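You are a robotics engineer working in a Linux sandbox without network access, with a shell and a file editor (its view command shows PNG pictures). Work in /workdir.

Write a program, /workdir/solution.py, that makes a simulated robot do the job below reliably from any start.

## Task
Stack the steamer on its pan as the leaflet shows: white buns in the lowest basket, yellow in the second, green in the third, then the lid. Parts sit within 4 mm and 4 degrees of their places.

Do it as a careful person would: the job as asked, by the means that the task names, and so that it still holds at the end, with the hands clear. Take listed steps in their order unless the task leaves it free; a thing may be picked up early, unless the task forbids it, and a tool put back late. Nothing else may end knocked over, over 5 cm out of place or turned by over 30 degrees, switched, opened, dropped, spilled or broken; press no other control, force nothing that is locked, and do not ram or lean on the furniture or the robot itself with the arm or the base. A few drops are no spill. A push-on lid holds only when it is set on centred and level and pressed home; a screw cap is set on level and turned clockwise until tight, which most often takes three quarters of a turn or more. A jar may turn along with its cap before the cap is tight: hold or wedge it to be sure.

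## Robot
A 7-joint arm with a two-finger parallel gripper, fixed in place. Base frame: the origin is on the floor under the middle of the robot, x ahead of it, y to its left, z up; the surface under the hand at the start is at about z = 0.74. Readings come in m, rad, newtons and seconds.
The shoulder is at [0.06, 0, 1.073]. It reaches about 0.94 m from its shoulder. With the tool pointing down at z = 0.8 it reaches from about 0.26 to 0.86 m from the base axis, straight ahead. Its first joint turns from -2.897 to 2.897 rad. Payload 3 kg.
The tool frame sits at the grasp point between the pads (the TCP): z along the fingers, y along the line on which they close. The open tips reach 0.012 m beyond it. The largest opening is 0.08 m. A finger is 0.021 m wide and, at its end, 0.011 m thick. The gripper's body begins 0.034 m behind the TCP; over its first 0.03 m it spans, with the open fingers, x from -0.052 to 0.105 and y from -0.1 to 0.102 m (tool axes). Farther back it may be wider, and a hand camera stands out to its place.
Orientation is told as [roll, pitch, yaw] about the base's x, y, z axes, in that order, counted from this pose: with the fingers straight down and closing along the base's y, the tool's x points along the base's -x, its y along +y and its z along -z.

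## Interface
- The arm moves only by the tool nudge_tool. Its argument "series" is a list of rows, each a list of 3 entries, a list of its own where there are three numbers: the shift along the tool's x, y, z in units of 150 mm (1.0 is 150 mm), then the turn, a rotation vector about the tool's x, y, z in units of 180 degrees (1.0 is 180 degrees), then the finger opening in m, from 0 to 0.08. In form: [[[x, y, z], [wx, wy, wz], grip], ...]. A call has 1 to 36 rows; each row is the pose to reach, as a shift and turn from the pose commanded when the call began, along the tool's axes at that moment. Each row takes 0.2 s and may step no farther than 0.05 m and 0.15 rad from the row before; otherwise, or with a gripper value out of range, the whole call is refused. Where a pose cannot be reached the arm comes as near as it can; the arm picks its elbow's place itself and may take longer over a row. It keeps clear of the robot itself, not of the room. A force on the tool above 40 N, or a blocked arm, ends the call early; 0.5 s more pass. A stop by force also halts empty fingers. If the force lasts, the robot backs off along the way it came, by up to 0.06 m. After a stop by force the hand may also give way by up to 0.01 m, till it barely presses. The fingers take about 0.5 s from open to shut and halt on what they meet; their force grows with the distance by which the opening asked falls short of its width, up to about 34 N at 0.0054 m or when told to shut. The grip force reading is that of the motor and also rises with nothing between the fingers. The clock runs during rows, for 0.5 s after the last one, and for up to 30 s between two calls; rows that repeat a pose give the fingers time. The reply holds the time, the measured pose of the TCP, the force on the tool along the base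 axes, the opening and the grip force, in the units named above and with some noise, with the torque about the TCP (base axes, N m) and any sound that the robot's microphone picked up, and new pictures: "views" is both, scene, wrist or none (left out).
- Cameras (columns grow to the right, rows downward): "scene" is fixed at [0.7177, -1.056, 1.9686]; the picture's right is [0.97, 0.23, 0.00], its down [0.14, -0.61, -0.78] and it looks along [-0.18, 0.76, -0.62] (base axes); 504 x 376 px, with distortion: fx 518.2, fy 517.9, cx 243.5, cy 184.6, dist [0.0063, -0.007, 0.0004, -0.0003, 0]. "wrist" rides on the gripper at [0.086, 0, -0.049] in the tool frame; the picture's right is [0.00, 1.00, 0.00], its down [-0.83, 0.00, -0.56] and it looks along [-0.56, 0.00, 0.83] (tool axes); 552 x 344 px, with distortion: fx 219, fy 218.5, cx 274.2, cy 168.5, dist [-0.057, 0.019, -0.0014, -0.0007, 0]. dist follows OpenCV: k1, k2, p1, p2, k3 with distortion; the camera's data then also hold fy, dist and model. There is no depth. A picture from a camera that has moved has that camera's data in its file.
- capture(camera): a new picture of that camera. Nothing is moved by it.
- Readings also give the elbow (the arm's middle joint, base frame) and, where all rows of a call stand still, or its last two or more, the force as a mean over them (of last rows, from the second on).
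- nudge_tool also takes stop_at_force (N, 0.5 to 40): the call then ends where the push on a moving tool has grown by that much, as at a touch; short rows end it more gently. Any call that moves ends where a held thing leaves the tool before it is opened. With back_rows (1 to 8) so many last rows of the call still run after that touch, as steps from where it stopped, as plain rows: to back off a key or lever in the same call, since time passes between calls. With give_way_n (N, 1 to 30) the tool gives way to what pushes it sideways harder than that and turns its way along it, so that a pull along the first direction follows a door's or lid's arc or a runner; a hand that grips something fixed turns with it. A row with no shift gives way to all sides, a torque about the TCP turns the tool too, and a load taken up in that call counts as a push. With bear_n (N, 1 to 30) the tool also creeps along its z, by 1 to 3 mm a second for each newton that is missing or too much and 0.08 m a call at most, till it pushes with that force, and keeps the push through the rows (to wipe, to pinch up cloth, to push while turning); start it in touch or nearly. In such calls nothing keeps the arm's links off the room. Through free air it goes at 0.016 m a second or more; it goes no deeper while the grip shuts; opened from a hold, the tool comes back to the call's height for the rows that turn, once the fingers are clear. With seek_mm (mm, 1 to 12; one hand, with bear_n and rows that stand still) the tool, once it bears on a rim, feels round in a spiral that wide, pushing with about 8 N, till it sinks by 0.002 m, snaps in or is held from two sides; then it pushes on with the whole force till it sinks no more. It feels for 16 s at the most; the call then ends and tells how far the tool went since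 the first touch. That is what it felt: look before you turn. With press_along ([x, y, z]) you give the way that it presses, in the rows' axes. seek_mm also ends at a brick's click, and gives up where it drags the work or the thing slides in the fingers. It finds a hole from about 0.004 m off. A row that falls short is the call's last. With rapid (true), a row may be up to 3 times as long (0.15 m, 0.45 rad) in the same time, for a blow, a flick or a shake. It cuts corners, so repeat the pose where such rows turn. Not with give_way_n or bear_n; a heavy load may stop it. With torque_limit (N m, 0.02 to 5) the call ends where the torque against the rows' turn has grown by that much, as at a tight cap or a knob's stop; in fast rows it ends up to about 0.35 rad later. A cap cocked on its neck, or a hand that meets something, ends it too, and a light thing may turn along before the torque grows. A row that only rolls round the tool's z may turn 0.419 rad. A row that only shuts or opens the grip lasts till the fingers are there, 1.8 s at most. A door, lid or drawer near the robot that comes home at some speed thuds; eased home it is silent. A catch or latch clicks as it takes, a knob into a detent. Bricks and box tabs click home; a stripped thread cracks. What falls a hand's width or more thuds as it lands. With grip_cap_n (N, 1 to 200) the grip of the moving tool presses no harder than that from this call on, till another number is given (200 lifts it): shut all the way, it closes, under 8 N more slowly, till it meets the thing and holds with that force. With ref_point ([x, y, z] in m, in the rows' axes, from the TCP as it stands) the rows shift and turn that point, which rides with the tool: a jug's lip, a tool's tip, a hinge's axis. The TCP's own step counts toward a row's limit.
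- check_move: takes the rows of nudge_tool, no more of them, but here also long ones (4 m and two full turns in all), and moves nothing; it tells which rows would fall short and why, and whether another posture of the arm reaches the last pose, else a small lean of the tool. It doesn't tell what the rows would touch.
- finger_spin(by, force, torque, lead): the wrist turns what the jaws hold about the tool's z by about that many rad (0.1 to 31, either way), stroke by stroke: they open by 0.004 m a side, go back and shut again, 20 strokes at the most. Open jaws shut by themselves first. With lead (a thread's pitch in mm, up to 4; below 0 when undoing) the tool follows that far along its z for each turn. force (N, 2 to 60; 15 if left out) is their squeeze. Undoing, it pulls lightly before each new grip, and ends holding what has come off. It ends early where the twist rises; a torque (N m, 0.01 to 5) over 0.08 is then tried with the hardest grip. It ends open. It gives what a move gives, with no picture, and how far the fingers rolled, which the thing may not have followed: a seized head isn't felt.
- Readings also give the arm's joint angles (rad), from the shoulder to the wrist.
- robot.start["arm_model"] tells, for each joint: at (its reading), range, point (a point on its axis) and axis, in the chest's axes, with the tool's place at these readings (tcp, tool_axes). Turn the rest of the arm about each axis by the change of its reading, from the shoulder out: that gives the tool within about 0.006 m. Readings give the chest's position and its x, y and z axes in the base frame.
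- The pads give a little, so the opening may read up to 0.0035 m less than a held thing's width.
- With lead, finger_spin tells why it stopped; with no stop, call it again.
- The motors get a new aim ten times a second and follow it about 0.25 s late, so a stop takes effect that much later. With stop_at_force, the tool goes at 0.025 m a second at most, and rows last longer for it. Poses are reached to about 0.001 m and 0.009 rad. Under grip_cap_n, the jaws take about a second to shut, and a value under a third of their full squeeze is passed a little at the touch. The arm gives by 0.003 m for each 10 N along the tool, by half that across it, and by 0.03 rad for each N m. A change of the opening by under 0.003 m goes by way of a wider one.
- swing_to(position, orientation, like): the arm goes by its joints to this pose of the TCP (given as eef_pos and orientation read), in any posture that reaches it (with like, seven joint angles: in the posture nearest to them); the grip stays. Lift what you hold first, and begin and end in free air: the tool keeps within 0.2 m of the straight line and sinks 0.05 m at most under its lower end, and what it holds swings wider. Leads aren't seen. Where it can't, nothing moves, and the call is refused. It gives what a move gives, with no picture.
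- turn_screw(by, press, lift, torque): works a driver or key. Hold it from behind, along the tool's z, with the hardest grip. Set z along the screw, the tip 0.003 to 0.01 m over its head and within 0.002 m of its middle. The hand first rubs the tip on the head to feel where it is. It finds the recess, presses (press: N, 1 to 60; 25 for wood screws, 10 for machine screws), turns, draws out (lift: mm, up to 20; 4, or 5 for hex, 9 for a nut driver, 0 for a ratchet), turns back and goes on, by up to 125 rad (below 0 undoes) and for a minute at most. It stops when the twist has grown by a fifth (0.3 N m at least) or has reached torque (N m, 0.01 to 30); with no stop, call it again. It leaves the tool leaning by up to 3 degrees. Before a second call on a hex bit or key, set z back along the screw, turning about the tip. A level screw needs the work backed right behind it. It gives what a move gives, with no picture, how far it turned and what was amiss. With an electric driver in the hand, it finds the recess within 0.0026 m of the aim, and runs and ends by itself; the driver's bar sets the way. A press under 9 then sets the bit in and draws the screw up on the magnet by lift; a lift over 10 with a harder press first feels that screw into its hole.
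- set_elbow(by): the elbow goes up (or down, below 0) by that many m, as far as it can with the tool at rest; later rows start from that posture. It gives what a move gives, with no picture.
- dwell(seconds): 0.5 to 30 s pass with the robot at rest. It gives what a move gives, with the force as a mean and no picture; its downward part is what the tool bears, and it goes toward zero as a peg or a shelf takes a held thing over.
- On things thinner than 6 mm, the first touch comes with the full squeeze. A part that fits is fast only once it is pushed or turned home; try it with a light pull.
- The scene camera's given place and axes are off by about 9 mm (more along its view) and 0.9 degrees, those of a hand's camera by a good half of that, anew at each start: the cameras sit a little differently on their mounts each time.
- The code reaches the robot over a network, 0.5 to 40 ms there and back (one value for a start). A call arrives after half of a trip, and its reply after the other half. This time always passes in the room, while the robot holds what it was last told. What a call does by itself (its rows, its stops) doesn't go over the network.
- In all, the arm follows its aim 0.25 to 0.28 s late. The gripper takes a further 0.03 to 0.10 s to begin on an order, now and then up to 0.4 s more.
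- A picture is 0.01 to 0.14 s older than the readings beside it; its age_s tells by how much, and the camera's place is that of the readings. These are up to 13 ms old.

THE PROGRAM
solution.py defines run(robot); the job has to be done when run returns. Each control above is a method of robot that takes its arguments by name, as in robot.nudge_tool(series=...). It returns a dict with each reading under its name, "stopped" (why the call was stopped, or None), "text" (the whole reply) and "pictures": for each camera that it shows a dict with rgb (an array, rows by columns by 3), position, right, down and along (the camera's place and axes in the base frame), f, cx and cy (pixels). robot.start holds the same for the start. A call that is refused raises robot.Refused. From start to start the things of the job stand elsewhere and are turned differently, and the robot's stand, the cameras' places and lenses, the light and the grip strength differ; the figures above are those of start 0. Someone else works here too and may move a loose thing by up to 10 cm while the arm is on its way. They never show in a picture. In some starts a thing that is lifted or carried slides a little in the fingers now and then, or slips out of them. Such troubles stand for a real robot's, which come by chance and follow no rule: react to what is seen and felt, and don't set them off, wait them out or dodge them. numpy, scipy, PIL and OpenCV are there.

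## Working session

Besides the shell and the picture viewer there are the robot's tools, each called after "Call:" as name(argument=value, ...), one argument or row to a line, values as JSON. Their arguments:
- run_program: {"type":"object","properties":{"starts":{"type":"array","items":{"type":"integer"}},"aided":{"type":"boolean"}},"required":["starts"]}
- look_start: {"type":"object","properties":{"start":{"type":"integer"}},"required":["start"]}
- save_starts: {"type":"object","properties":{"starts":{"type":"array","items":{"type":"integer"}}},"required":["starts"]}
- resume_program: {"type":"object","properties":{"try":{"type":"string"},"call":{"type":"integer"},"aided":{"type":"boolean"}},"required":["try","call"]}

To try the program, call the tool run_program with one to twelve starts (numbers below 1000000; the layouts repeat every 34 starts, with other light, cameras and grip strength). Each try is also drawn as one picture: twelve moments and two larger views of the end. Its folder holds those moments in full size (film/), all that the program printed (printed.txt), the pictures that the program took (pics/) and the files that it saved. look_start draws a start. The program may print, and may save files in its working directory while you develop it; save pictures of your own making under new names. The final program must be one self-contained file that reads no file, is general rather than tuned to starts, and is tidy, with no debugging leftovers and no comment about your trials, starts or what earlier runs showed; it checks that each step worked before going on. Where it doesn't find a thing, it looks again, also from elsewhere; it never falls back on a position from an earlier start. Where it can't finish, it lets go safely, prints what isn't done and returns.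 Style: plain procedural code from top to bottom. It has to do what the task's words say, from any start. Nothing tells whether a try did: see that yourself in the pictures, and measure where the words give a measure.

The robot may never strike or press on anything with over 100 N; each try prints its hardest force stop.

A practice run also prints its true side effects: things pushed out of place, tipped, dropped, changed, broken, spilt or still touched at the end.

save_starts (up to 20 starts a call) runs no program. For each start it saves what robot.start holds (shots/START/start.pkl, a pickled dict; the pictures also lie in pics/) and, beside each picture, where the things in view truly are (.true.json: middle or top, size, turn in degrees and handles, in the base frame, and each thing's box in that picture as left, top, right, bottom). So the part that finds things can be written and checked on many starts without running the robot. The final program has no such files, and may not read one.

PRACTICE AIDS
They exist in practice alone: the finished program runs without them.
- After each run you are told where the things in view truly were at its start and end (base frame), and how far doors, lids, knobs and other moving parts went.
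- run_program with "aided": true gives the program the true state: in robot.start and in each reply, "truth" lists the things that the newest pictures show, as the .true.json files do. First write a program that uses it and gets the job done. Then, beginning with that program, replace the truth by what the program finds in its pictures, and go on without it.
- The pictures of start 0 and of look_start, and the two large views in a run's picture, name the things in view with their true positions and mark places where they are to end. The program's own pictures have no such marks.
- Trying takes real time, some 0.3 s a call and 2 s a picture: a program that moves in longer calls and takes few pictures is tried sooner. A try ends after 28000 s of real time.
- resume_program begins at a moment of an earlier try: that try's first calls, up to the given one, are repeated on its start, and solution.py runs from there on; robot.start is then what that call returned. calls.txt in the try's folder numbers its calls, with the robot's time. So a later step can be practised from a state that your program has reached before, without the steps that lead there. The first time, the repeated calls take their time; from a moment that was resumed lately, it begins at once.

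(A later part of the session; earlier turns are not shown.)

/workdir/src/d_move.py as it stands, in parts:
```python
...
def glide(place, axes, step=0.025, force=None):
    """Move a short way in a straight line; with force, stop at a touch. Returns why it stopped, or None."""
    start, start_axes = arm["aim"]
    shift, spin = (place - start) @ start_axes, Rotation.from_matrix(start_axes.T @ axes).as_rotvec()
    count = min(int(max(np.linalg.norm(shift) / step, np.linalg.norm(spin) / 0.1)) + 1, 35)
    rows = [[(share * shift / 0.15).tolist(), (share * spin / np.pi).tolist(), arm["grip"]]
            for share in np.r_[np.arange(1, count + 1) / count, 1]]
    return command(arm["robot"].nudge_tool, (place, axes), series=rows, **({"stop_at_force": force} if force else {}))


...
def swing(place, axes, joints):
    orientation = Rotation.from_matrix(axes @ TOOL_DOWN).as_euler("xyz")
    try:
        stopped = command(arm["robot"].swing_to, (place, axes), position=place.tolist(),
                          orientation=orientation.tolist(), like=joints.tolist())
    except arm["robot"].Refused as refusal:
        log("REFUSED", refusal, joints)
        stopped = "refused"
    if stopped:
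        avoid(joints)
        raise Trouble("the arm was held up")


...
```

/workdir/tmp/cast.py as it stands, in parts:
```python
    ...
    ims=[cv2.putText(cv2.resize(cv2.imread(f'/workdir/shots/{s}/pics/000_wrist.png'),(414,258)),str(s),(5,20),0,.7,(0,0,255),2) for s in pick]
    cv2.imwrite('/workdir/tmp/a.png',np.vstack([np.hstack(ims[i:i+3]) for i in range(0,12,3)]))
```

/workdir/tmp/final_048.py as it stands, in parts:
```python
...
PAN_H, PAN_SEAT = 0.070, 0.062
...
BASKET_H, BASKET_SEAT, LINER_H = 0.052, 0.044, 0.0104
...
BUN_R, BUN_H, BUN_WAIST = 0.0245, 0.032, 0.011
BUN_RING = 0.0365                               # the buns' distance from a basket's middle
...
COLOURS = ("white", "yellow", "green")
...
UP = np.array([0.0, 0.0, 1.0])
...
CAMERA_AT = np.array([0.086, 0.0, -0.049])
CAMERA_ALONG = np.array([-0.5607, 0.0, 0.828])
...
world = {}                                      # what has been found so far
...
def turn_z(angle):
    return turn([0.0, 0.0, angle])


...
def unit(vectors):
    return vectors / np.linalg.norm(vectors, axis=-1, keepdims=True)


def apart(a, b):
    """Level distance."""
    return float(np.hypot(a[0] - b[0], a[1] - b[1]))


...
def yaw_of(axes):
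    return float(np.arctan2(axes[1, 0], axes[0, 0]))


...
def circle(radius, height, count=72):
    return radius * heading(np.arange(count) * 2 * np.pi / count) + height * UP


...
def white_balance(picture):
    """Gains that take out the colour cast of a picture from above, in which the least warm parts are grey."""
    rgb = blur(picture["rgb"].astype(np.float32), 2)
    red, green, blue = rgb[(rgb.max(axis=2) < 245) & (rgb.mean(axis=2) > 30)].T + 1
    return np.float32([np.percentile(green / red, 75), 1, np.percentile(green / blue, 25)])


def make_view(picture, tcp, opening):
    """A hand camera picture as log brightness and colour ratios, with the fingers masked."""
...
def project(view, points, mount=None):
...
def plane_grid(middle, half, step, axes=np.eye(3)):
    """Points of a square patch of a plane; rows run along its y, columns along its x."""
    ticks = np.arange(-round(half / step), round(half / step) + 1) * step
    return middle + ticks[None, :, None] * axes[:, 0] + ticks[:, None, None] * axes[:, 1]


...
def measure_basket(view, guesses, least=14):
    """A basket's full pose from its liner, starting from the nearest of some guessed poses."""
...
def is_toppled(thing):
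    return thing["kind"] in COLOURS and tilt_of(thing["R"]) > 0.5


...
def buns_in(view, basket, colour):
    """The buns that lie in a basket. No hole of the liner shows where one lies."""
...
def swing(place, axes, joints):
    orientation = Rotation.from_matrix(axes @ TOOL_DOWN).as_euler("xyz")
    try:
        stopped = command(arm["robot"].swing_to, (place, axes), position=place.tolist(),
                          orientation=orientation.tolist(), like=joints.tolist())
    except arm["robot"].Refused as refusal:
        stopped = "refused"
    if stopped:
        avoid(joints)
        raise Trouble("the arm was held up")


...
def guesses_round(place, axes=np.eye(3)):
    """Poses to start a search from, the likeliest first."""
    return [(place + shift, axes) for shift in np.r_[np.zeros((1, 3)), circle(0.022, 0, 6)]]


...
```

View /workdir/runs/048_start249/film.png

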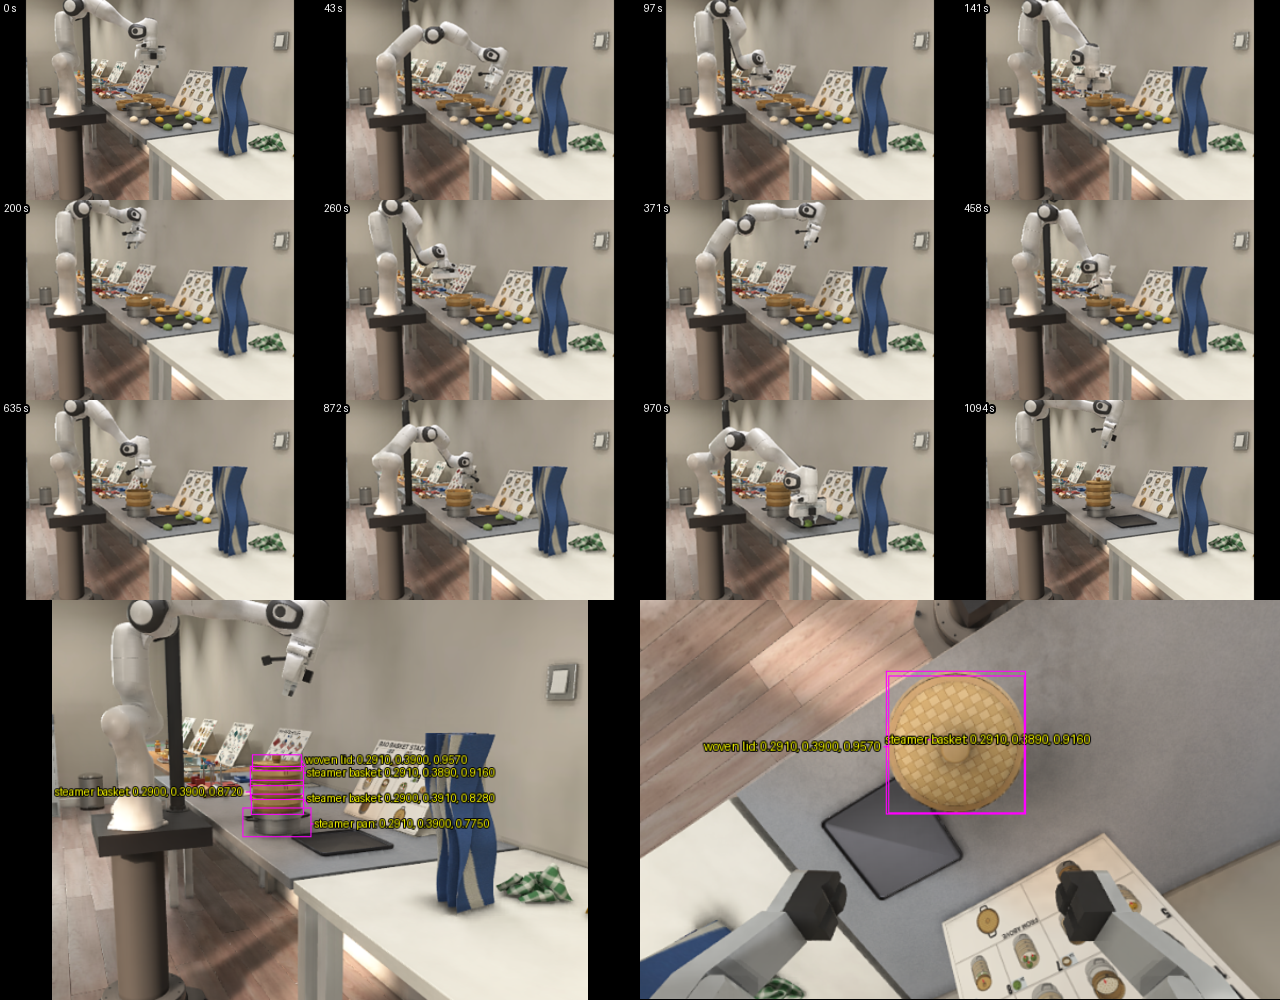

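```bash
cd /workdir && cat > tmp/verify.py <<'EOF'
"""last look into each basket of final-build tries: sheet + measured misses.  usage: verify.py prefix start:x,y,yaw ..."""
import sys, json, glob, os
exec(open('/workdir/tmp/final_048.py').read())
from PIL import Image
def load(js):
    d=json.load(open(js)); d['rgb']=np.array(Image.open(js[:-5]+'.png').convert('RGB'))
    for k in ('position','right','down','along'): d[k]=np.array(d[k])
    return d
def view_of(d):
    ax=np.array([d['right'],d['down'],d['along']]).T
    tool=ax@np.array([[0,1,0],[-CAMERA_ALONG[2],0,CAMERA_ALONG[0]],CAMERA_ALONG])
    return make_view(d,d['position']-tool@CAMERA_AT,0.08)
tiles=[]
for arg in sys.argv[2:]:
    s,v=arg.split(':'); x,y,yaw=map(float,v.split(','))
    run=glob.glob(f'/workdir/runs/{sys.argv[1]}*_start{s}')[-1]
    P=np.array([x,y,.74]); ax=turn_z(np.radians(yaw+90)); ax=ax if ax[:,0]@P>0 else ax@turn_z(np.pi)
    js=sorted(glob.glob(run+'/pics/*_wrist.json'),key=lambda f:int(os.path.basename(f).split('_')[0]))
    world.update(mount=np.zeros(6),table=.74,gains=white_balance(load(js[1])))
    row=[]; text=[]
    for L,colour in enumerate(COLOURS):
        base=P+(PAN_SEAT+L*BASKET_SEAT)*UP; liner=base+LINER_H*UP; last=None
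        for f in js:
            d=json.load(open(f)); eye=np.array(d['position']); a=np.array(d['along'])
            if abs(np.linalg.norm(eye-liner)-.15)<.008 and unit(liner-eye)@a>.97: last=f
        d=load(last); view=view_of(d)
        pose=measure_basket(view,guesses_round(base,ax@turn_z(np.pi/2)),least=8)
        if pose is None: pose=(base,ax); text.append('no liner')
        b={'kind':'basket','p':pose[0],'R':turn_z(yaw_of(pose[1]))}
        goals=b['p']+circle(BUN_RING,LINER_H,3)@ax.T
        buns=buns_in(view,b,colour)
        text.append(colour[0]+' '+' '.join(f"{1000*min(apart(u['p'],g) for g in goals):.1f}"+('T' if is_toppled(u) else '') for u in buns))
        grid=plane_grid(b['p']+(LINER_H+BUN_WAIST)*UP,.085,.0008,ax)
        img=cv2.remap(d['rgb'],project(view,grid).astype(np.float32),None,cv2.INTER_CUBIC).copy()
        c=len(grid)//2
        for g in circle(BUN_RING,0,3): cv2.circle(img,(int(round(c+g[0]/.0008)),int(round(c+g[1]/.0008))),int((BUN_R+.004)/.0008),(255,0,0),1,cv2.LINE_AA)
        cv2.putText(img,f"{s} #{os.path.basename(last).split('_')[0]}",(3,13),0,.45,(0,0,255),1,cv2.LINE_AA); row.append(img)
    print(s,' | '.join(text)); tiles.append(np.hstack(row))
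if len(tiles)%2: tiles.append(tiles[0]*0)
Image.fromarray(np.vstack([np.hstack(tiles[i:i+2]) for i in range(0,len(tiles),2)])).save('/workdir/tmp/a.png')
EOF
python3 tmp/verify.py 048 238:.269,.346,-43 239:.379,-.245,-95 240:.292,.384,-1 241:.41,.297,-45 242:.29,.383,-2 243:.445,.191,-45 244:.438,.164,-51 245:.21,.443,-46 246:.23,.4,0 247:.29,.399,-5 248:.188,.425,-46 249:.291,.39,-1 2>&1 | tail -20 | cut -c1-200
```

```text
238 w 0.6 0.9 0.9 | y 0.7 0.7 0.5 | g 0.4 0.1 0.5
239 w 1.5 0.8 0.9 | y 0.6 0.5 0.9 | g 1.4 1.2 1.2
240 w 0.3 1.1 0.8 | y 1.1 0.4 1.4 | g 0.6 0.4 1.4
241 w 1.2 1.1 0.5 | y 1.8 1.9 1.0 | g 0.8 0.7 0.6
242 w 0.7 0.3 1.1 | y 1.1 1.3 0.3 | g 0.8 0.8 0.5
243 w 0.7 0.2 1.6 | y 1.0 1.0 0.1 | g 0.5 1.0 0.1
244 w 1.2 1.1 0.7 | y 1.4 1.5 0.5 | g 1.0 0.8 1.2
245 w 0.6 1.0 0.7 | y 0.9 0.5 0.4 | g 0.6 0.9 0.4
246 w 1.0 1.5 0.5 | y 0.3 2.0 0.7 | g 0.7 0.7 0.7
247 w 0.4 0.0 0.7 | y 0.5 0.8 0.2 | g 1.0 0.8 0.4
248 w 1.1 1.7 0.7 | y 0.2 0.6 0.1 | g 0.8 1.5 0.4
249 w 1.1 1.0 1.4 | y 0.5 0.2 0.5 | g 1.0 0.8 0.2
```

View /workdir/tmp/a.png

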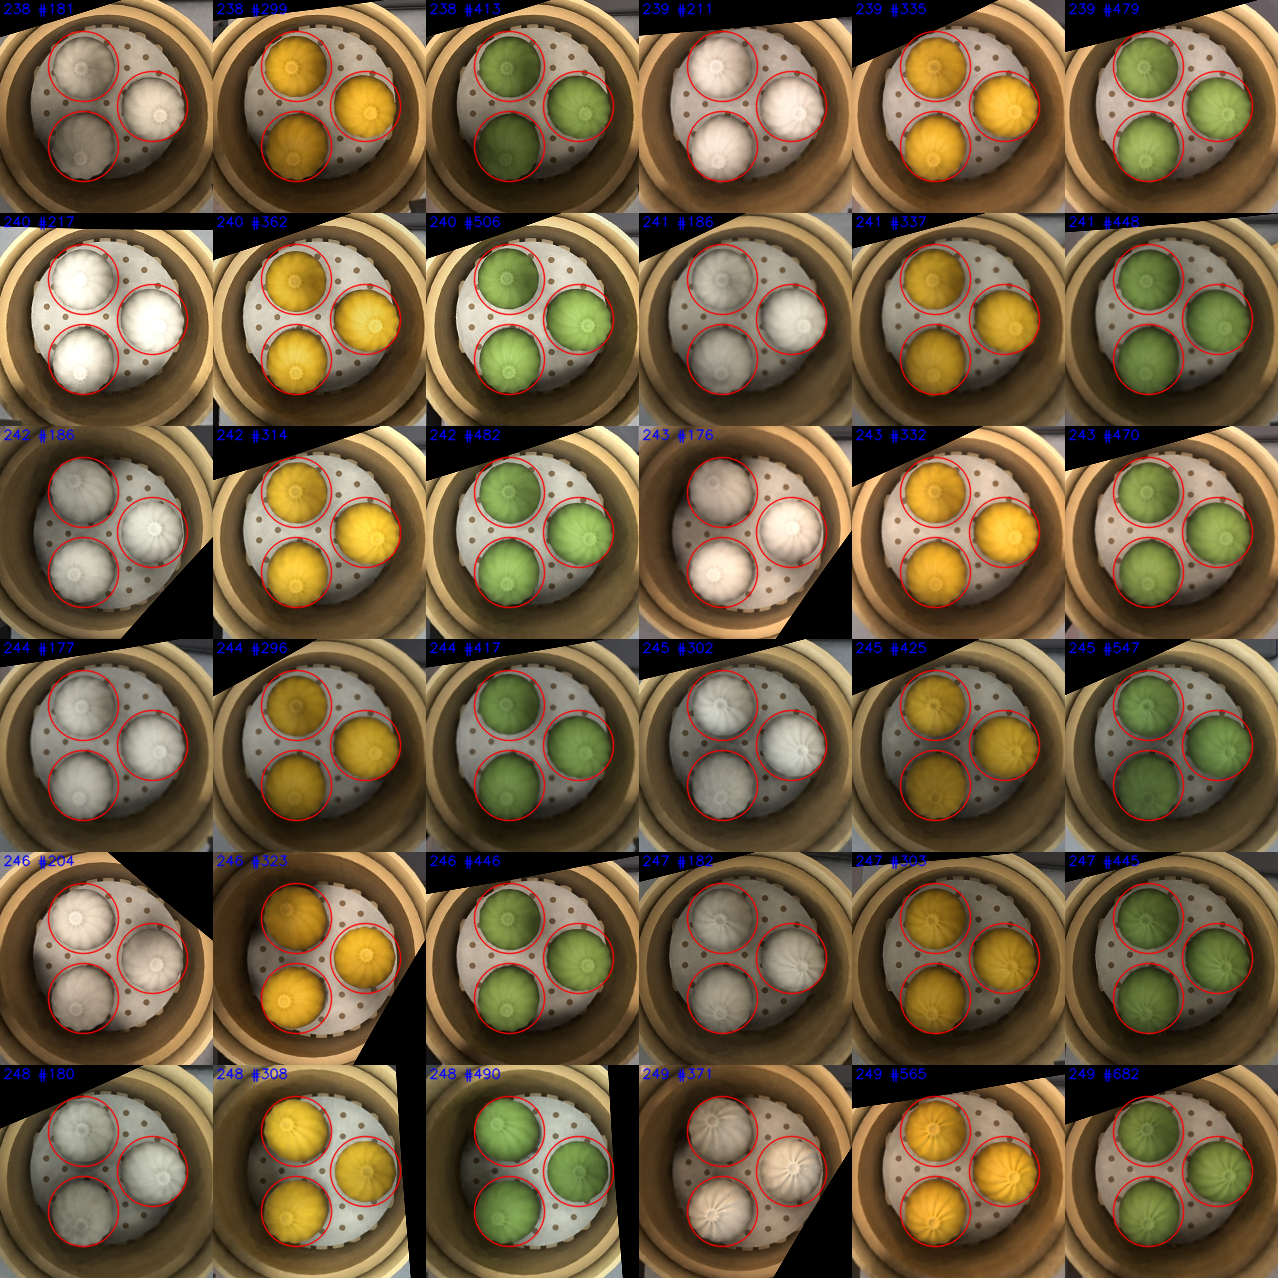

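Call:
run_program(
  starts=[250,251,252,253,254,255,256,257,258,259,260,261],
)

```text
start 250: the program ran to its end; ended at 787 s after 457 calls; force stops 0; side effects: none; picture: runs/049_start250/film.png
truly, at the start (base frame, m): steamer pan middle [0.233, 0.386, 0.775], turned 3.0 degrees; steamer basket middle [0.046, 0.39, 0.766], turned -2.0 degrees; white bun middle [0.407, 0.321, 0.756], turned 114.0 degrees; white bun middle [0.415, 0.512, 0.76], turned -102.0 degrees; white bun middle [0.356, 0.66, 0.756], turned 166.0 degrees; steamer basket middle [-0.204, 0.459, 0.766], turned -141.0 degrees; yellow bun middle [0.38, 0.419, 0.76], turned -164.0 degrees; yellow bun middle [0.632, 0.326, 0.756], turned 158.0 degrees; yellow bun middle [0.418, 0.583, 0.76], turned 74.0 degrees; steamer basket middle [0.024, 0.584, 0.766], turned 84.0 degrees; green bun middle [0.493, 0.299, 0.756], turned 37.0 degrees; green bun middle [0.53, 0.577, 0.76], turned -104.0 degrees; green bun middle [0.478, 0.67, 0.756], turned 151.0 degrees; woven lid middle [0.227, 0.609, 0.763], turned -6.0 degrees; leaflet middle [0.277, 0.818, 0.873], turned 0.0 degrees
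truly, at the end (base frame, m): steamer pan middle [0.233, 0.386, 0.775], turned 3.0 degrees; steamer basket middle [0.233, 0.385, 0.828], turned 4.0 degrees; steamer basket middle [0.233, 0.386, 0.916], turned -176.0 degrees; steamer basket middle [0.233, 0.385, 0.872], turned 3.0 degrees; woven lid middle [0.233, 0.386, 0.957], turned 4.0 degrees
Looking again: the basket is not where it was.
The steamer is stacked.

start 251: the program ran to its end; ended at 730 s after 420 calls; force stops 0; side effects: none; picture: runs/049_start251/film.png
truly, at the start (base frame, m): steamer pan middle [0.284, 0.374, 0.775], turned -44.0 degrees; steamer basket middle [0.087, 0.497, 0.766], turned -48.0 degrees; white bun middle [0.432, 0.232, 0.76], turned -44.0 degrees; white bun middle [0.402, 0.088, 0.756], turned 125.0 degrees; white bun middle [0.602, 0.209, 0.76], turned 129.0 degrees; steamer basket middle [0.076, 0.784, 0.766], turned 115.0 degrees; yellow bun middle [0.482, 0.183, 0.76], turned -27.0 degrees; yellow bun middle [0.312, 0.192, 0.756], turned 107.0 degrees; yellow bun middle [0.572, 0.455, 0.756], turned 56.0 degrees; steamer basket middle [0.262, 0.644, 0.766], turned 45.0 degrees; green bun middle [0.552, 0.133, 0.76], turned -89.0 degrees; green bun middle [0.573, 0.299, 0.76], turned 123.0 degrees; green bun middle [0.718, 0.288, 0.756], turned 10.0 degrees; woven lid middle [0.423, 0.521, 0.763], turned -44.0 degrees; bun tray middle [0.531, 0.233, 0.746], turned -44.0 degrees
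truly, at the end (base frame, m): steamer pan middle [0.284, 0.374, 0.775], turned -44.0 degrees; steamer basket middle [0.284, 0.373, 0.828], turned -44.0 degrees; steamer basket middle [0.284, 0.373, 0.916], turned 136.0 degrees; steamer basket middle [0.283, 0.374, 0.872], turned -43.0 degrees; woven lid middle [0.284, 0.374, 0.957], turned -43.0 degrees
truly, parts that move: light switch rocker turns from -7 (shut) to 7 (open) degrees: -7 at the start, -7 to -7 on the way, -7 at the end
The steamer is stacked.

start 252: the program ran to its end; ended at 857 s after 485 calls; force stops 0; side effects: none; picture: runs/049_start252/film.png
truly, at the start (base frame, m): steamer pan middle [0.18, 0.45, 0.775], turned 0.0 degrees; steamer basket middle [-0.031, 0.431, 0.766], turned 5.0 degrees; white bun middle [0.426, 0.369, 0.756], turned -21.0 degrees; white bun middle [0.517, 0.374, 0.756], turned 129.0 degrees; white bun middle [0.491, 0.728, 0.756], turned 73.0 degrees; steamer basket middle [-0.242, 0.553, 0.766], turned -114.0 degrees; yellow bun middle [0.461, 0.49, 0.76], turned -42.0 degrees; yellow bun middle [0.325, 0.713, 0.756], turned -93.0 degrees; yellow bun middle [0.405, 0.717, 0.756], turned 73.0 degrees; steamer basket middle [-0.015, 0.64, 0.766], turned 80.0 degrees; green bun middle [0.308, 0.387, 0.756], turned -1.0 degrees; green bun middle [0.345, 0.55, 0.76], turned 84.0 degrees; green bun middle [0.497, 0.625, 0.76], turned -100.0 degrees; woven lid middle [0.2, 0.657, 0.763], turned -3.0 degrees
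truly, at the end (base frame, m): steamer pan middle [0.18, 0.45, 0.775], turned 0.0 degrees; steamer basket middle [0.18, 0.45, 0.828], turned 0.0 degrees; steamer basket middle [0.18, 0.451, 0.916], turned -180.0 degrees; steamer basket middle [0.179, 0.45, 0.872], turned 0.0 degrees; woven lid middle [0.181, 0.45, 0.957], turned 0.0 degrees
Looking again: the yellow bun is not where it was.
Looking again: the arm was held up.
The steamer is stacked.

start 253: the program ran to its end; ended at 824 s after 476 calls; force stops 0; side effects: none; picture: runs/049_start253/film.png
truly, at the start (base frame, m): steamer pan middle [0.38, -0.193, 0.775], turned -86.0 degrees; steamer basket middle [0.378, 0.01, 0.766], turned -87.0 degrees; white bun middle [0.308, -0.54, 0.756], turned -168.0 degrees; white bun middle [0.308, -0.359, 0.756], turned -100.0 degrees; white bun middle [0.67, -0.385, 0.756], turned 34.0 degrees; steamer basket middle [0.454, 0.294, 0.766], turned 13.0 degrees; yellow bun middle [0.305, -0.46, 0.756], turned -30.0 degrees; yellow bun middle [0.413, -0.582, 0.756], turned -94.0 degrees; yellow bun middle [0.663, -0.518, 0.756], turned -121.0 degrees; steamer basket middle [0.563, 0.085, 0.766], turned -1.0 degrees; green bun middle [0.43, -0.485, 0.76], turned -56.0 degrees; green bun middle [0.534, -0.465, 0.76], turned -151.0 degrees; green bun middle [0.575, -0.379, 0.76], turned 74.0 degrees; woven lid middle [0.605, -0.206, 0.763], turned 178.0 degrees
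truly, at the end (base frame, m): steamer pan middle [0.38, -0.193, 0.775], turned -86.0 degrees; steamer basket middle [0.38, -0.193, 0.828], turned -85.0 degrees; steamer basket middle [0.38, -0.194, 0.916], turned -85.0 degrees; steamer basket middle [0.38, -0.193, 0.872], turned -85.0 degrees; woven lid middle [0.38, -0.194, 0.957], turned -175.0 degrees
Looking again: the green bun is not where it was.
The steamer is stacked.

start 254: the program ran to its end; ended at 737 s after 420 calls; force stops 0; side effects: none; picture: runs/049_start254/film.png
truly, at the start (base frame, m): steamer pan middle [0.19, 0.433, 0.775], turned -44.0 degrees; steamer basket middle [0.058, 0.567, 0.766], turned -42.0 degrees; white bun middle [0.336, 0.343, 0.76], turned -45.0 degrees; white bun middle [0.621, 0.412, 0.756], turned -169.0 degrees; white bun middle [0.436, 0.445, 0.76], turned 136.0 degrees; steamer basket middle [-0.103, 0.684, 0.766], turned -54.0 degrees; yellow bun middle [0.415, 0.248, 0.76], turned 175.0 degrees; yellow bun middle [0.265, 0.276, 0.756], turned 62.0 degrees; yellow bun middle [0.545, 0.459, 0.756], turned -55.0 degrees; steamer basket middle [0.191, 0.725, 0.766], turned 39.0 degrees; green bun middle [0.563, 0.208, 0.756], turned -51.0 degrees; green bun middle [0.352, 0.19, 0.756], turned 57.0 degrees; green bun middle [0.484, 0.392, 0.76], turned 89.0 degrees; woven lid middle [0.356, 0.592, 0.763], turned -53.0 degrees; bun tray middle [0.435, 0.343, 0.746], turned -45.0 degrees
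truly, at the end (base frame, m): steamer pan middle [0.19, 0.433, 0.775], turned -44.0 degrees; steamer basket middle [0.189, 0.434, 0.828], turned -44.0 degrees; steamer basket middle [0.191, 0.433, 0.916], turned -44.0 degrees; steamer basket middle [0.189, 0.434, 0.872], turned -44.0 degrees; woven lid middle [0.19, 0.434, 0.957], turned -44.0 degrees
truly, parts that move: light switch rocker turns from -7 (shut) to 7 (open) degrees: -7 at the start, -7 to -7 on the way, -7 at the end
The steamer is stacked.

start 255: the program ran to its end; ended at 924 s after 542 calls; force stops 0; side effects: none; picture: runs/049_start255/film.png
truly, at the start (base frame, m): steamer pan middle [0.244, 0.457, 0.775], turned -2.0 degrees; steamer basket middle [0.044, 0.418, 0.766], turned -1.0 degrees; white bun middle [0.394, 0.365, 0.756], turned 88.0 degrees; white bun middle [0.637, 0.575, 0.756], turned 169.0 degrees; white bun middle [0.535, 0.62, 0.76], turned 100.0 degrees; steamer basket middle [-0.24, 0.494, 0.766], turned 127.0 degrees; yellow bun middle [0.641, 0.448, 0.756], turned 11.0 degrees; yellow bun middle [0.505, 0.542, 0.76], turned 32.0 degrees; yellow bun middle [0.423, 0.624, 0.76], turned 179.0 degrees; steamer basket middle [0.023, 0.656, 0.766], turned 82.0 degrees; green bun middle [0.501, 0.375, 0.756], turned 45.0 degrees; green bun middle [0.466, 0.465, 0.76], turned -10.0 degrees; green bun middle [0.455, 0.714, 0.756], turned -57.0 degrees; woven lid middle [0.245, 0.681, 0.763], turned 2.0 degrees; bun tray middle [0.465, 0.55, 0.746], turned 0.0 degrees
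truly, at the end (base frame, m): steamer pan middle [0.244, 0.457, 0.775], turned -2.0 degrees; steamer basket middle [0.243, 0.458, 0.828], turned -1.0 degrees; steamer basket middle [0.244, 0.457, 0.916], turned -2.0 degrees; steamer basket middle [0.244, 0.457, 0.872], turned 179.0 degrees; woven lid middle [0.245, 0.457, 0.957], turned -1.0 degrees
Looking again: the yellow bun is not where it was.
Looking again: the lid does not go down.
Looking again: the lid does not go down.
The steamer is stacked.

start 256: the program ran to its end; ended at 891 s after 504 calls; force stops 0; side effects: none; picture: runs/049_start256/film.png
truly, at the start (base frame, m): steamer pan middle [0.289, 0.38, 0.775], turned 3.0 degrees; steamer basket middle [0.083, 0.395, 0.766], turned 0.0 degrees; white bun middle [0.445, 0.43, 0.76], turned 0.0 degrees; white bun middle [0.457, 0.312, 0.756], turned 175.0 degrees; white bun middle [0.684, 0.553, 0.756], turned 88.0 degrees; steamer basket middle [-0.108, 0.479, 0.766], turned 59.0 degrees; yellow bun middle [0.665, 0.423, 0.756], turned 41.0 degrees; yellow bun middle [0.634, 0.66, 0.756], turned -71.0 degrees; yellow bun middle [0.438, 0.55, 0.76], turned 6.0 degrees; steamer basket middle [0.085, 0.59, 0.766], turned 80.0 degrees; green bun middle [0.572, 0.295, 0.756], turned -9.0 degrees; green bun middle [0.56, 0.516, 0.76], turned 68.0 degrees; green bun middle [0.464, 0.665, 0.756], turned -7.0 degrees; woven lid middle [0.282, 0.61, 0.763], turned 6.0 degrees; bun tray middle [0.515, 0.5, 0.746], turned 0.0 degrees
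truly, at the end (base frame, m): steamer pan middle [0.289, 0.38, 0.775], turned 3.0 degrees; steamer basket middle [0.291, 0.38, 0.828], turned 3.0 degrees; steamer basket middle [0.291, 0.38, 0.916], turned 3.0 degrees; steamer basket middle [0.29, 0.379, 0.872], turned 3.0 degrees; woven lid middle [0.291, 0.38, 0.957], turned 2.0 degrees
Looking again: the fingers missed the basket.
The steamer is stacked.

start 257: the program ran to its end; ended at 933 s after 539 calls; force stops 0; side effects: none; picture: runs/049_start257/film.png
truly, at the start (base frame, m): steamer pan middle [0.387, -0.19, 0.775], turned -87.0 degrees; steamer basket middle [0.368, 0.014, 0.766], turned -77.0 degrees; white bun middle [0.329, -0.383, 0.756], turned -125.0 degrees; white bun middle [0.509, -0.57, 0.756], turned 30.0 degrees; white bun middle [0.57, -0.485, 0.76], turned 10.0 degrees; steamer basket middle [0.525, 0.289, 0.766], turned 32.0 degrees; yellow bun middle [0.306, -0.499, 0.756], turned 33.0 degrees; yellow bun middle [0.5, -0.485, 0.76], turned -23.0 degrees; yellow bun middle [0.57, -0.345, 0.76], turned 27.0 degrees; steamer basket middle [0.631, 0.031, 0.766], turned -32.0 degrees; green bun middle [0.391, -0.586, 0.756], turned -5.0 degrees; green bun middle [0.671, -0.36, 0.756], turned -36.0 degrees; green bun middle [0.612, -0.595, 0.756], turned 152.0 degrees; woven lid middle [0.606, -0.184, 0.763], turned -92.0 degrees
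truly, at the end (base frame, m): steamer pan middle [0.387, -0.19, 0.775], turned -87.0 degrees; steamer basket middle [0.388, -0.189, 0.828], turned -87.0 degrees; steamer basket middle [0.386, -0.19, 0.916], turned -87.0 degrees; steamer basket middle [0.386, -0.189, 0.872], turned -87.0 degrees; woven lid middle [0.387, -0.19, 0.957], turned -87.0 degrees
Looking again: the yellow bun slipped out.
Looking again: the yellow bun slipped out.
The steamer is stacked.

start 258: the program ran to its end; ended at 875 s after 498 calls; force stops 0; side effects: none; picture: runs/049_start258/film.png
truly, at the start (base frame, m): steamer pan middle [0.495, 0.158, 0.775], turned -43.0 degrees; steamer basket middle [0.332, 0.278, 0.766], turned -31.0 degrees; white bun middle [0.538, 0.002, 0.756], turned 73.0 degrees; white bun middle [0.926, 0.057, 0.756], turned -35.0 degrees; white bun middle [0.71, 0.171, 0.76], turned -99.0 degrees; steamer basket middle [0.198, 0.582, 0.766], turned -162.0 degrees; yellow bun middle [0.59, -0.074, 0.756], turned -86.0 degrees; yellow bun middle [0.808, 0.19, 0.756], turned 111.0 degrees; yellow bun middle [0.76, 0.252, 0.756], turned -33.0 degrees; steamer basket middle [0.479, 0.437, 0.766], turned 36.0 degrees; green bun middle [0.698, -0.114, 0.756], turned -27.0 degrees; green bun middle [0.64, 0.103, 0.76], turned 62.0 degrees; green bun middle [0.885, 0.144, 0.756], turned -12.0 degrees; woven lid middle [0.636, 0.308, 0.763], turned -45.0 degrees
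truly, at the end (base frame, m): steamer pan middle [0.495, 0.158, 0.775], turned -43.0 degrees; steamer basket middle [0.495, 0.157, 0.828], turned -44.0 degrees; steamer basket middle [0.495, 0.157, 0.916], turned 136.0 degrees; steamer basket middle [0.495, 0.157, 0.872], turned -44.0 degrees; woven lid middle [0.495, 0.157, 0.957], turned -43.0 degrees
The steamer is stacked.

start 259: the program ran to its end; ended at 842 s after 478 calls; force stops 0; side effects: none; picture: runs/049_start259/film.png
truly, at the start (base frame, m): steamer pan middle [0.339, 0.368, 0.775], turned -45.0 degrees; steamer basket middle [0.168, 0.487, 0.766], turned -50.0 degrees; white bun middle [0.389, 0.244, 0.756], turned -138.0 degrees; white bun middle [0.631, 0.243, 0.76], turned -33.0 degrees; white bun middle [0.735, 0.362, 0.756], turned -57.0 degrees; steamer basket middle [0.12, 0.768, 0.766], turned 22.0 degrees; yellow bun middle [0.526, 0.225, 0.76], turned -27.0 degrees; yellow bun middle [0.421, 0.147, 0.756], turned 163.0 degrees; yellow bun middle [0.574, 0.374, 0.76], turned 73.0 degrees; steamer basket middle [0.335, 0.647, 0.766], turned 26.0 degrees; green bun middle [0.653, 0.121, 0.756], turned -144.0 degrees; green bun middle [0.533, 0.078, 0.756], turned 13.0 degrees; green bun middle [0.773, 0.23, 0.756], turned -118.0 degrees; woven lid middle [0.515, 0.512, 0.763], turned -45.0 degrees
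truly, at the end (base frame, m): steamer pan middle [0.339, 0.368, 0.775], turned -45.0 degrees; steamer basket middle [0.339, 0.368, 0.828], turned -45.0 degrees; steamer basket middle [0.338, 0.368, 0.916], turned -45.0 degrees; steamer basket middle [0.339, 0.368, 0.872], turned -45.0 degrees; woven lid middle [0.338, 0.368, 0.957], turned -45.0 degrees
Looking again: the yellow bun is not where it was.
The steamer is stacked.

start 260: the program ran to its end; ended at 750 s after 428 calls; force stops 0; side effects: none; picture: runs/049_start260/film.png
truly, at the start (base frame, m): steamer pan middle [0.339, 0.438, 0.775], turned -45.0 degrees; steamer basket middle [0.169, 0.587, 0.766], turned -33.0 degrees; white bun middle [0.365, 0.259, 0.756], turned -35.0 degrees; white bun middle [0.658, 0.208, 0.756], turned 59.0 degrees; white bun middle [0.799, 0.356, 0.756], turned -79.0 degrees; steamer basket middle [0.062, 0.811, 0.766], turned 20.0 degrees; yellow bun middle [0.527, 0.293, 0.76], turned -28.0 degrees; yellow bun middle [0.492, 0.195, 0.756], turned 90.0 degrees; yellow bun middle [0.629, 0.511, 0.756], turned 145.0 degrees; steamer basket middle [0.338, 0.74, 0.766], turned 33.0 degrees; green bun middle [0.576, 0.244, 0.76], turned -11.0 degrees; green bun middle [0.666, 0.371, 0.76], turned 95.0 degrees; green bun middle [0.704, 0.467, 0.756], turned -61.0 degrees; woven lid middle [0.51, 0.578, 0.763], turned -47.0 degrees; bun tray middle [0.576, 0.343, 0.746], turned -45.0 degrees
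truly, at the end (base frame, m): steamer pan middle [0.339, 0.438, 0.775], turned -45.0 degrees; steamer basket middle [0.339, 0.438, 0.828], turned -45.0 degrees; steamer basket middle [0.339, 0.438, 0.916], turned -45.0 degrees; steamer basket middle [0.339, 0.438, 0.872], turned -45.0 degrees; woven lid middle [0.339, 0.438, 0.957], turned -45.0 degrees
The steamer is stacked.

start 261: the program ran to its end; ended at 928 s after 505 calls; force stops 0; side effects: none; picture: runs/049_start261/film.png
truly, at the start (base frame, m): steamer pan middle [0.23, 0.45, 0.775], turned 0.0 degrees; steamer basket middle [0.012, 0.408, 0.766], turned 11.0 degrees; white bun middle [0.455, 0.365, 0.756], turned 178.0 degrees; white bun middle [0.465, 0.55, 0.76], turned 50.0 degrees; white bun middle [0.508, 0.699, 0.756], turned 169.0 degrees; steamer basket middle [-0.193, 0.538, 0.766], turned -171.0 degrees; yellow bun middle [0.534, 0.353, 0.756], turned 15.0 degrees; yellow bun middle [0.535, 0.55, 0.76], turned 67.0 degrees; yellow bun middle [0.395, 0.62, 0.76], turned 117.0 degrees; steamer basket middle [0.034, 0.685, 0.766], turned 92.0 degrees; green bun middle [0.377, 0.356, 0.756], turned -121.0 degrees; green bun middle [0.395, 0.55, 0.76], turned 84.0 degrees; green bun middle [0.395, 0.702, 0.756], turned -132.0 degrees; woven lid middle [0.224, 0.661, 0.763], turned -3.0 degrees; bun tray middle [0.465, 0.55, 0.746], turned 0.0 degrees
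truly, at the end (base frame, m): steamer pan middle [0.233, 0.448, 0.775], turned -1.0 degrees; steamer basket middle [0.232, 0.449, 0.828], turned 0.0 degrees; steamer basket middle [0.231, 0.449, 0.916], turned 180.0 degrees; steamer basket middle [0.232, 0.449, 0.872], turned 0.0 degrees; woven lid middle [0.232, 0.449, 0.957], turned 0.0 degrees
Looking again: the basket is not where it was.
Looking again: the basket slipped out.
The steamer is stacked.
```

```bash
cd /workdir && python3 tmp/verify.py 049 250:.233,.386,3 251:.284,.374,-44 252:.18,.45,0 253:.38,-.193,-86 254:.19,.433,-44 255:.244,.457,-2 256:.289,.38,3 257:.387,-.19,-87 258:.495,.158,-43 259:.339,.368,-45 260:.339,.438,-45 261:.233,.448,-1 2>&1 | tail -20 | cut -c1-200
```

```text
250 w 1.2 0.9 0.7 | y 1.9 0.6 1.0 | g 0.2 1.3 0.2
251 w 1.5 1.3 0.5 | y 0.9 0.9 0.7 | g 0.6 1.4 0.7
252 w 0.8 1.0 0.6 | y 0.5 0.7 0.5 | g 0.9 0.5 0.6
253 w 0.5 0.6 2.5 | y 0.9 1.7 0.3 | g 0.4 1.4 1.2
254 w 1.2 1.0 0.6 | no liner | y 3.8 5.6 5.1 | g 1.4 0.2 0.2
255 w 1.1 1.4 1.1 | y 0.6 1.1 1.3 | g 0.9 1.3 1.0
256 w 1.1 0.7 0.2 | y 1.8 1.9 0.6 | g 1.5 0.2 1.0
257 w 1.1 1.0 2.2 | y 0.6 0.3 0.7 | g 0.8 0.9 0.4
258 w 1.8 1.3 1.0 | y 0.5 1.1 1.1 | g 0.3 0.3 0.9
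259 w 0.9 0.8 0.2 | y 0.7 0.9 0.3 | g 0.5 0.7 0.3
260 w 1.0 1.3 1.3 | y 0.9 1.5 0.6 | g 0.9 0.6 0.7
261 w 1.5 0.7 0.3 | y 0.8 1.3 0.4 | g 0.6 0.5 0.6
```

View /workdir/runs/049_start255/film.png

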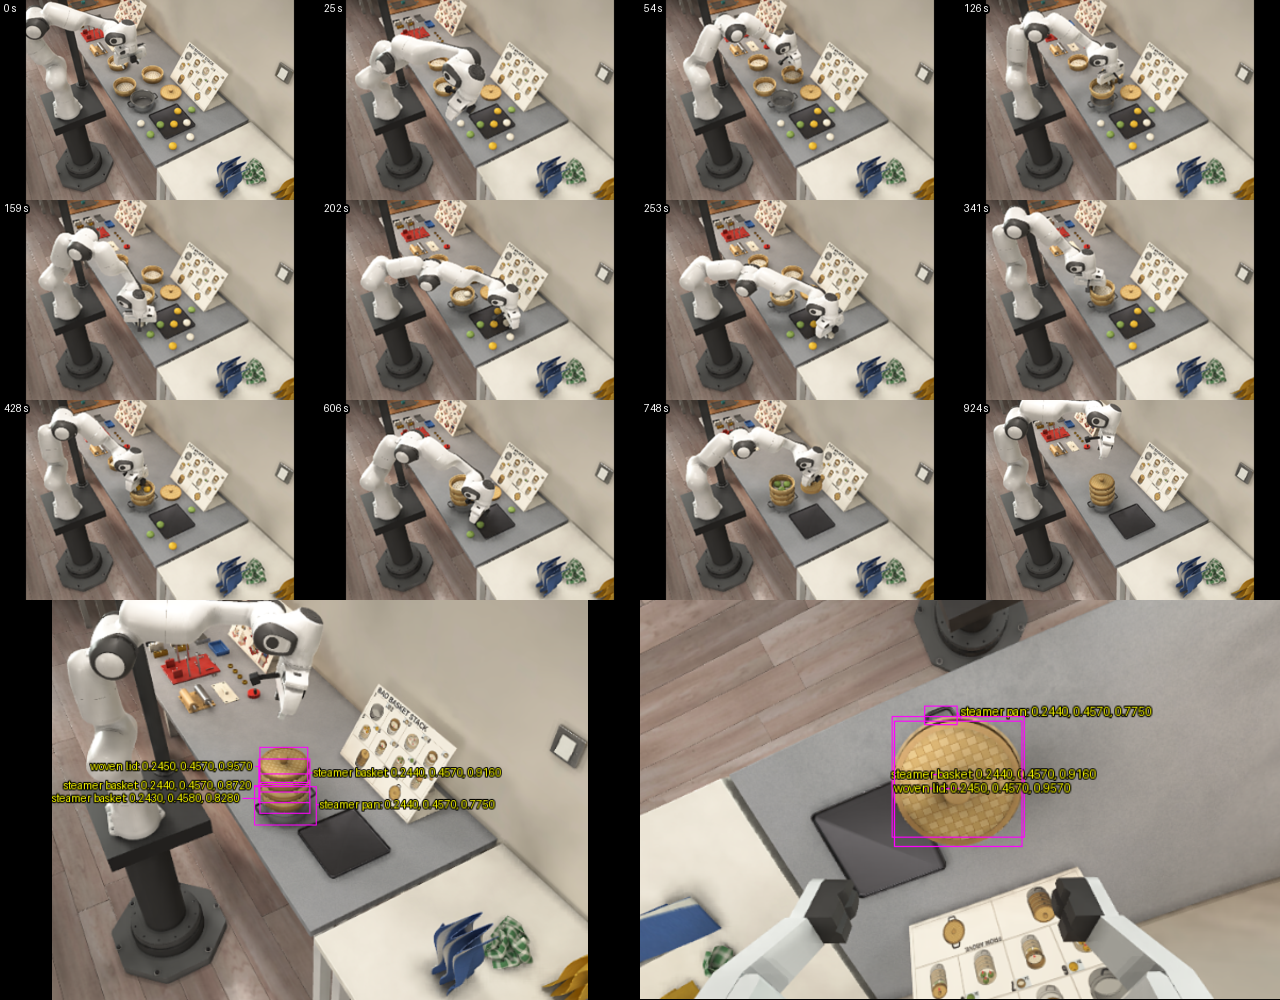

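View /workdir/tmp/a.png

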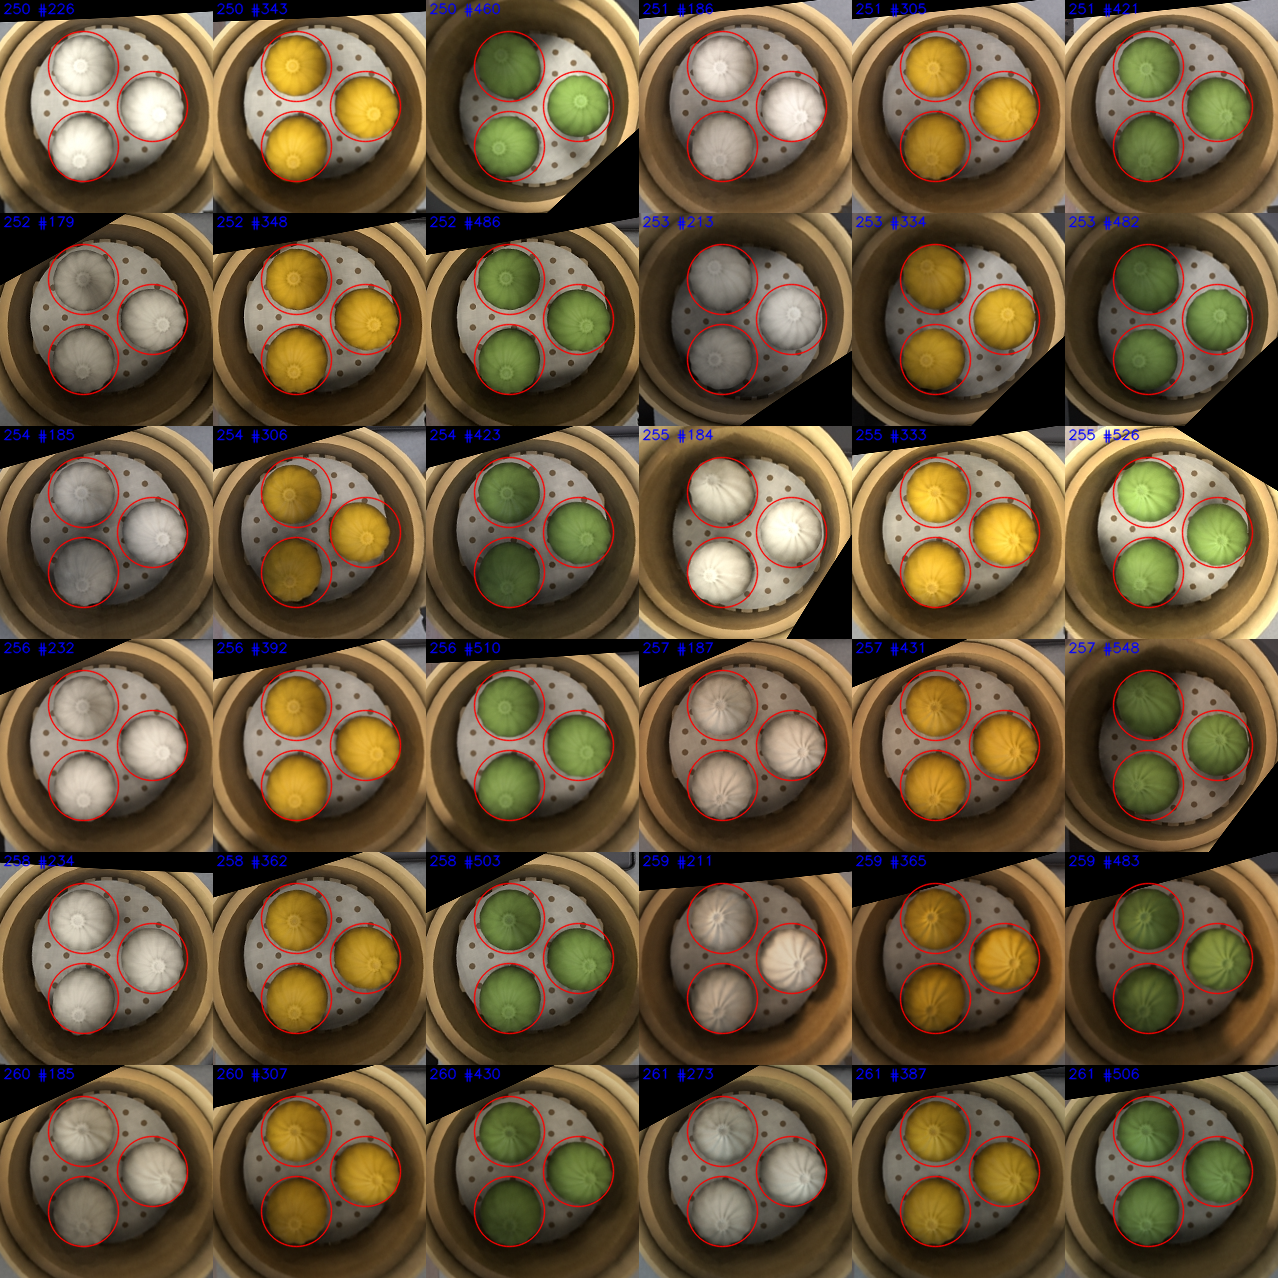

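```bash
cd /workdir && awk '$2>735' runs/049_start255/calls.txt | tr '\n' ';' | sed 's/ s / /g; s/nudge_tool/N/g; s/swing_to/S/g; s/dwell/d/g; s/capture/CAP/g' | cut -c1-2600; echo; ls runs/049_start255/pics | grep png | tail -28 | tr '\n' ' '
```

```text
418 736.5 S;419 737.6 d;420 737.6 CAP;421 740.9 N;422 743.4 N;423 744.8 N;424 746.7 N;425 748.5 N;426 749.8 S;427 752.1 S;428 753.1 d;429 753.2 CAP;430 755.7 N;431 758.0 N;432 759.6 N;433 760.7 N;434 762.5 N;435 763.3 S;436 764.3 d;437 764.3 CAP;438 766.6 N;439 769.0 N;440 770.9 N;441 772.2 N;442 774.0 N;443 774.8 S;444 777.2 S;445 778.8 S;446 780.1 S;447 781.1 d;448 781.2 CAP;449 783.7 N;450 786.0 N;451 787.8 N;452 789.3 N;453 791.0 N;454 792.0 S;455 793.0 d;456 793.0 CAP;457 795.2 N;458 797.6 N;459 799.4 N;460 800.7 N;461 802.5 N;462 804.0 S;463 805.0 d;464 805.0 CAP;465 807.2 N;466 809.6 N;467 811.4 N;468 812.4 N;469 813.8 N;470 816.3 N;471 817.9 N;472 819.2 N;473 821.3 S;474 822.4 d;475 822.4 CAP;476 823.9 S;477 824.9 d;478 824.9 CAP;479 829.2 S;480 830.2 d;481 830.3 CAP;482 833.2 S;483 836.2 S;484 837.2 d;485 837.2 CAP;486 838.8 S;487 839.8 d;488 839.9 CAP;489 841.7 S;490 842.7 d;491 842.7 CAP;492 844.9 S;493 845.9 d;494 846.0 CAP;495 847.6 S;496 848.6 d;497 848.6 CAP;498 850.3 S;499 851.4 d;500 851.4 CAP;501 853.2 S;502 854.2 d;503 854.2 CAP;504 863.4 S;505 865.5 S;506 866.6 d;507 866.6 CAP;508 869.2 S;509 870.3 d;510 870.3 CAP;511 873.0 N;512 875.5 N;513 876.9 N;514 878.9 N;515 880.6 N;516 882.0 S;517 883.3 S;518 885.5 S;519 886.6 d;520 886.6 CAP;521 889.6 N;522 892.0 N;523 893.7 N;524 895.3 N;525 896.7 N;526 899.3 N;527 900.8 N;528 902.2 N;529 903.9 S;530 904.9 d;531 904.9 CAP;532 907.6 S;533 909.1 N;534 911.1 N;535 913.8 N;536 915.3 N;537 916.9 N;538 920.0 N;539 921.2 N;540 922.7 S;541 923.8 d;542 923.8 CAP;

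405_wrist.png 410_wrist.png 427_wrist.png 432_wrist.png 437_wrist.png 454_wrist.png 460_wrist.png 463_wrist.png 473_wrist.png 481_wrist.png 492_wrist.png 501_wrist.png 509_wrist.png 520_wrist.png 523_wrist.png 526_wrist.png 531_wrist.png 534_wrist.png 537_wrist.png 540_wrist.png 543_wrist.png 546_wrist.png 549_wrist.png 553_wrist.png 556_wrist.png 567_wrist.png 578_wrist.png 589_wrist.png 
```

```bash
cd /workdir && python3 - <<'EOF' 2>&1 | tail -20 | cut -c1-200
import sys; sys.argv=['v','049']
src=open('/workdir/tmp/verify.py').read().split('tiles=[]')[0]; exec(src)
run='/workdir/runs/049_start254'
P=np.array([.19,.433,.74]); ax=turn_z(np.radians(-44+90))
world.update(mount=np.zeros(6),table=.74,gains=white_balance(load(run+'/pics/003_wrist.json')))
offs=[]
for L,n in ((0,185),(2,423)):
    base=P+(PAN_SEAT+L*BASKET_SEAT)*UP; v=view_of(load(f'{run}/pics/{n}_wrist.json'))
    p,R=measure_basket(v,guesses_round(base,ax@turn_z(np.pi/2)),least=8); offs.append(p-base); print(n,(p-base).round(4))
base=P+(PAN_SEAT+BASKET_SEAT)*UP; v=view_of(load(f'{run}/pics/306_wrist.json'))
pose=measure_basket(v,[(base+np.mean(offs,0),ax@turn_z(np.pi/2))],least=8); print(pose and (pose[0]-base).round(4))
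b={'kind':'basket','p':pose[0] if pose else base+np.mean(offs,0),'R':turn_z(yaw_of(pose[1])) if pose else ax@turn_z(np.pi/2)}
goals=b['p']+circle(BUN_RING,LINER_H,3)@ax.T
print([round(1000*min(apart(u['p'],g) for g in goals),1) for u in buns_in(v,b,'yellow')])
ims=[np.array(Image.open(f'/workdir/runs/049_start255/pics/{n}_wrist.png').convert('RGB')) for n in (463,473,481,492,501,509,556,567)]
Image.fromarray(np.vstack([np.hstack(ims[i:i+2]) for i in range(0,8,2)])).save('/workdir/tmp/a.png')
EOF
```

```text
185 [-0.0039 -0.0018 -0.0048]
423 [-0.0022 -0.0024 -0.0048]
[-0.0034 -0.0017 -0.0048]
[1.6, 0.6, 0.5]
```

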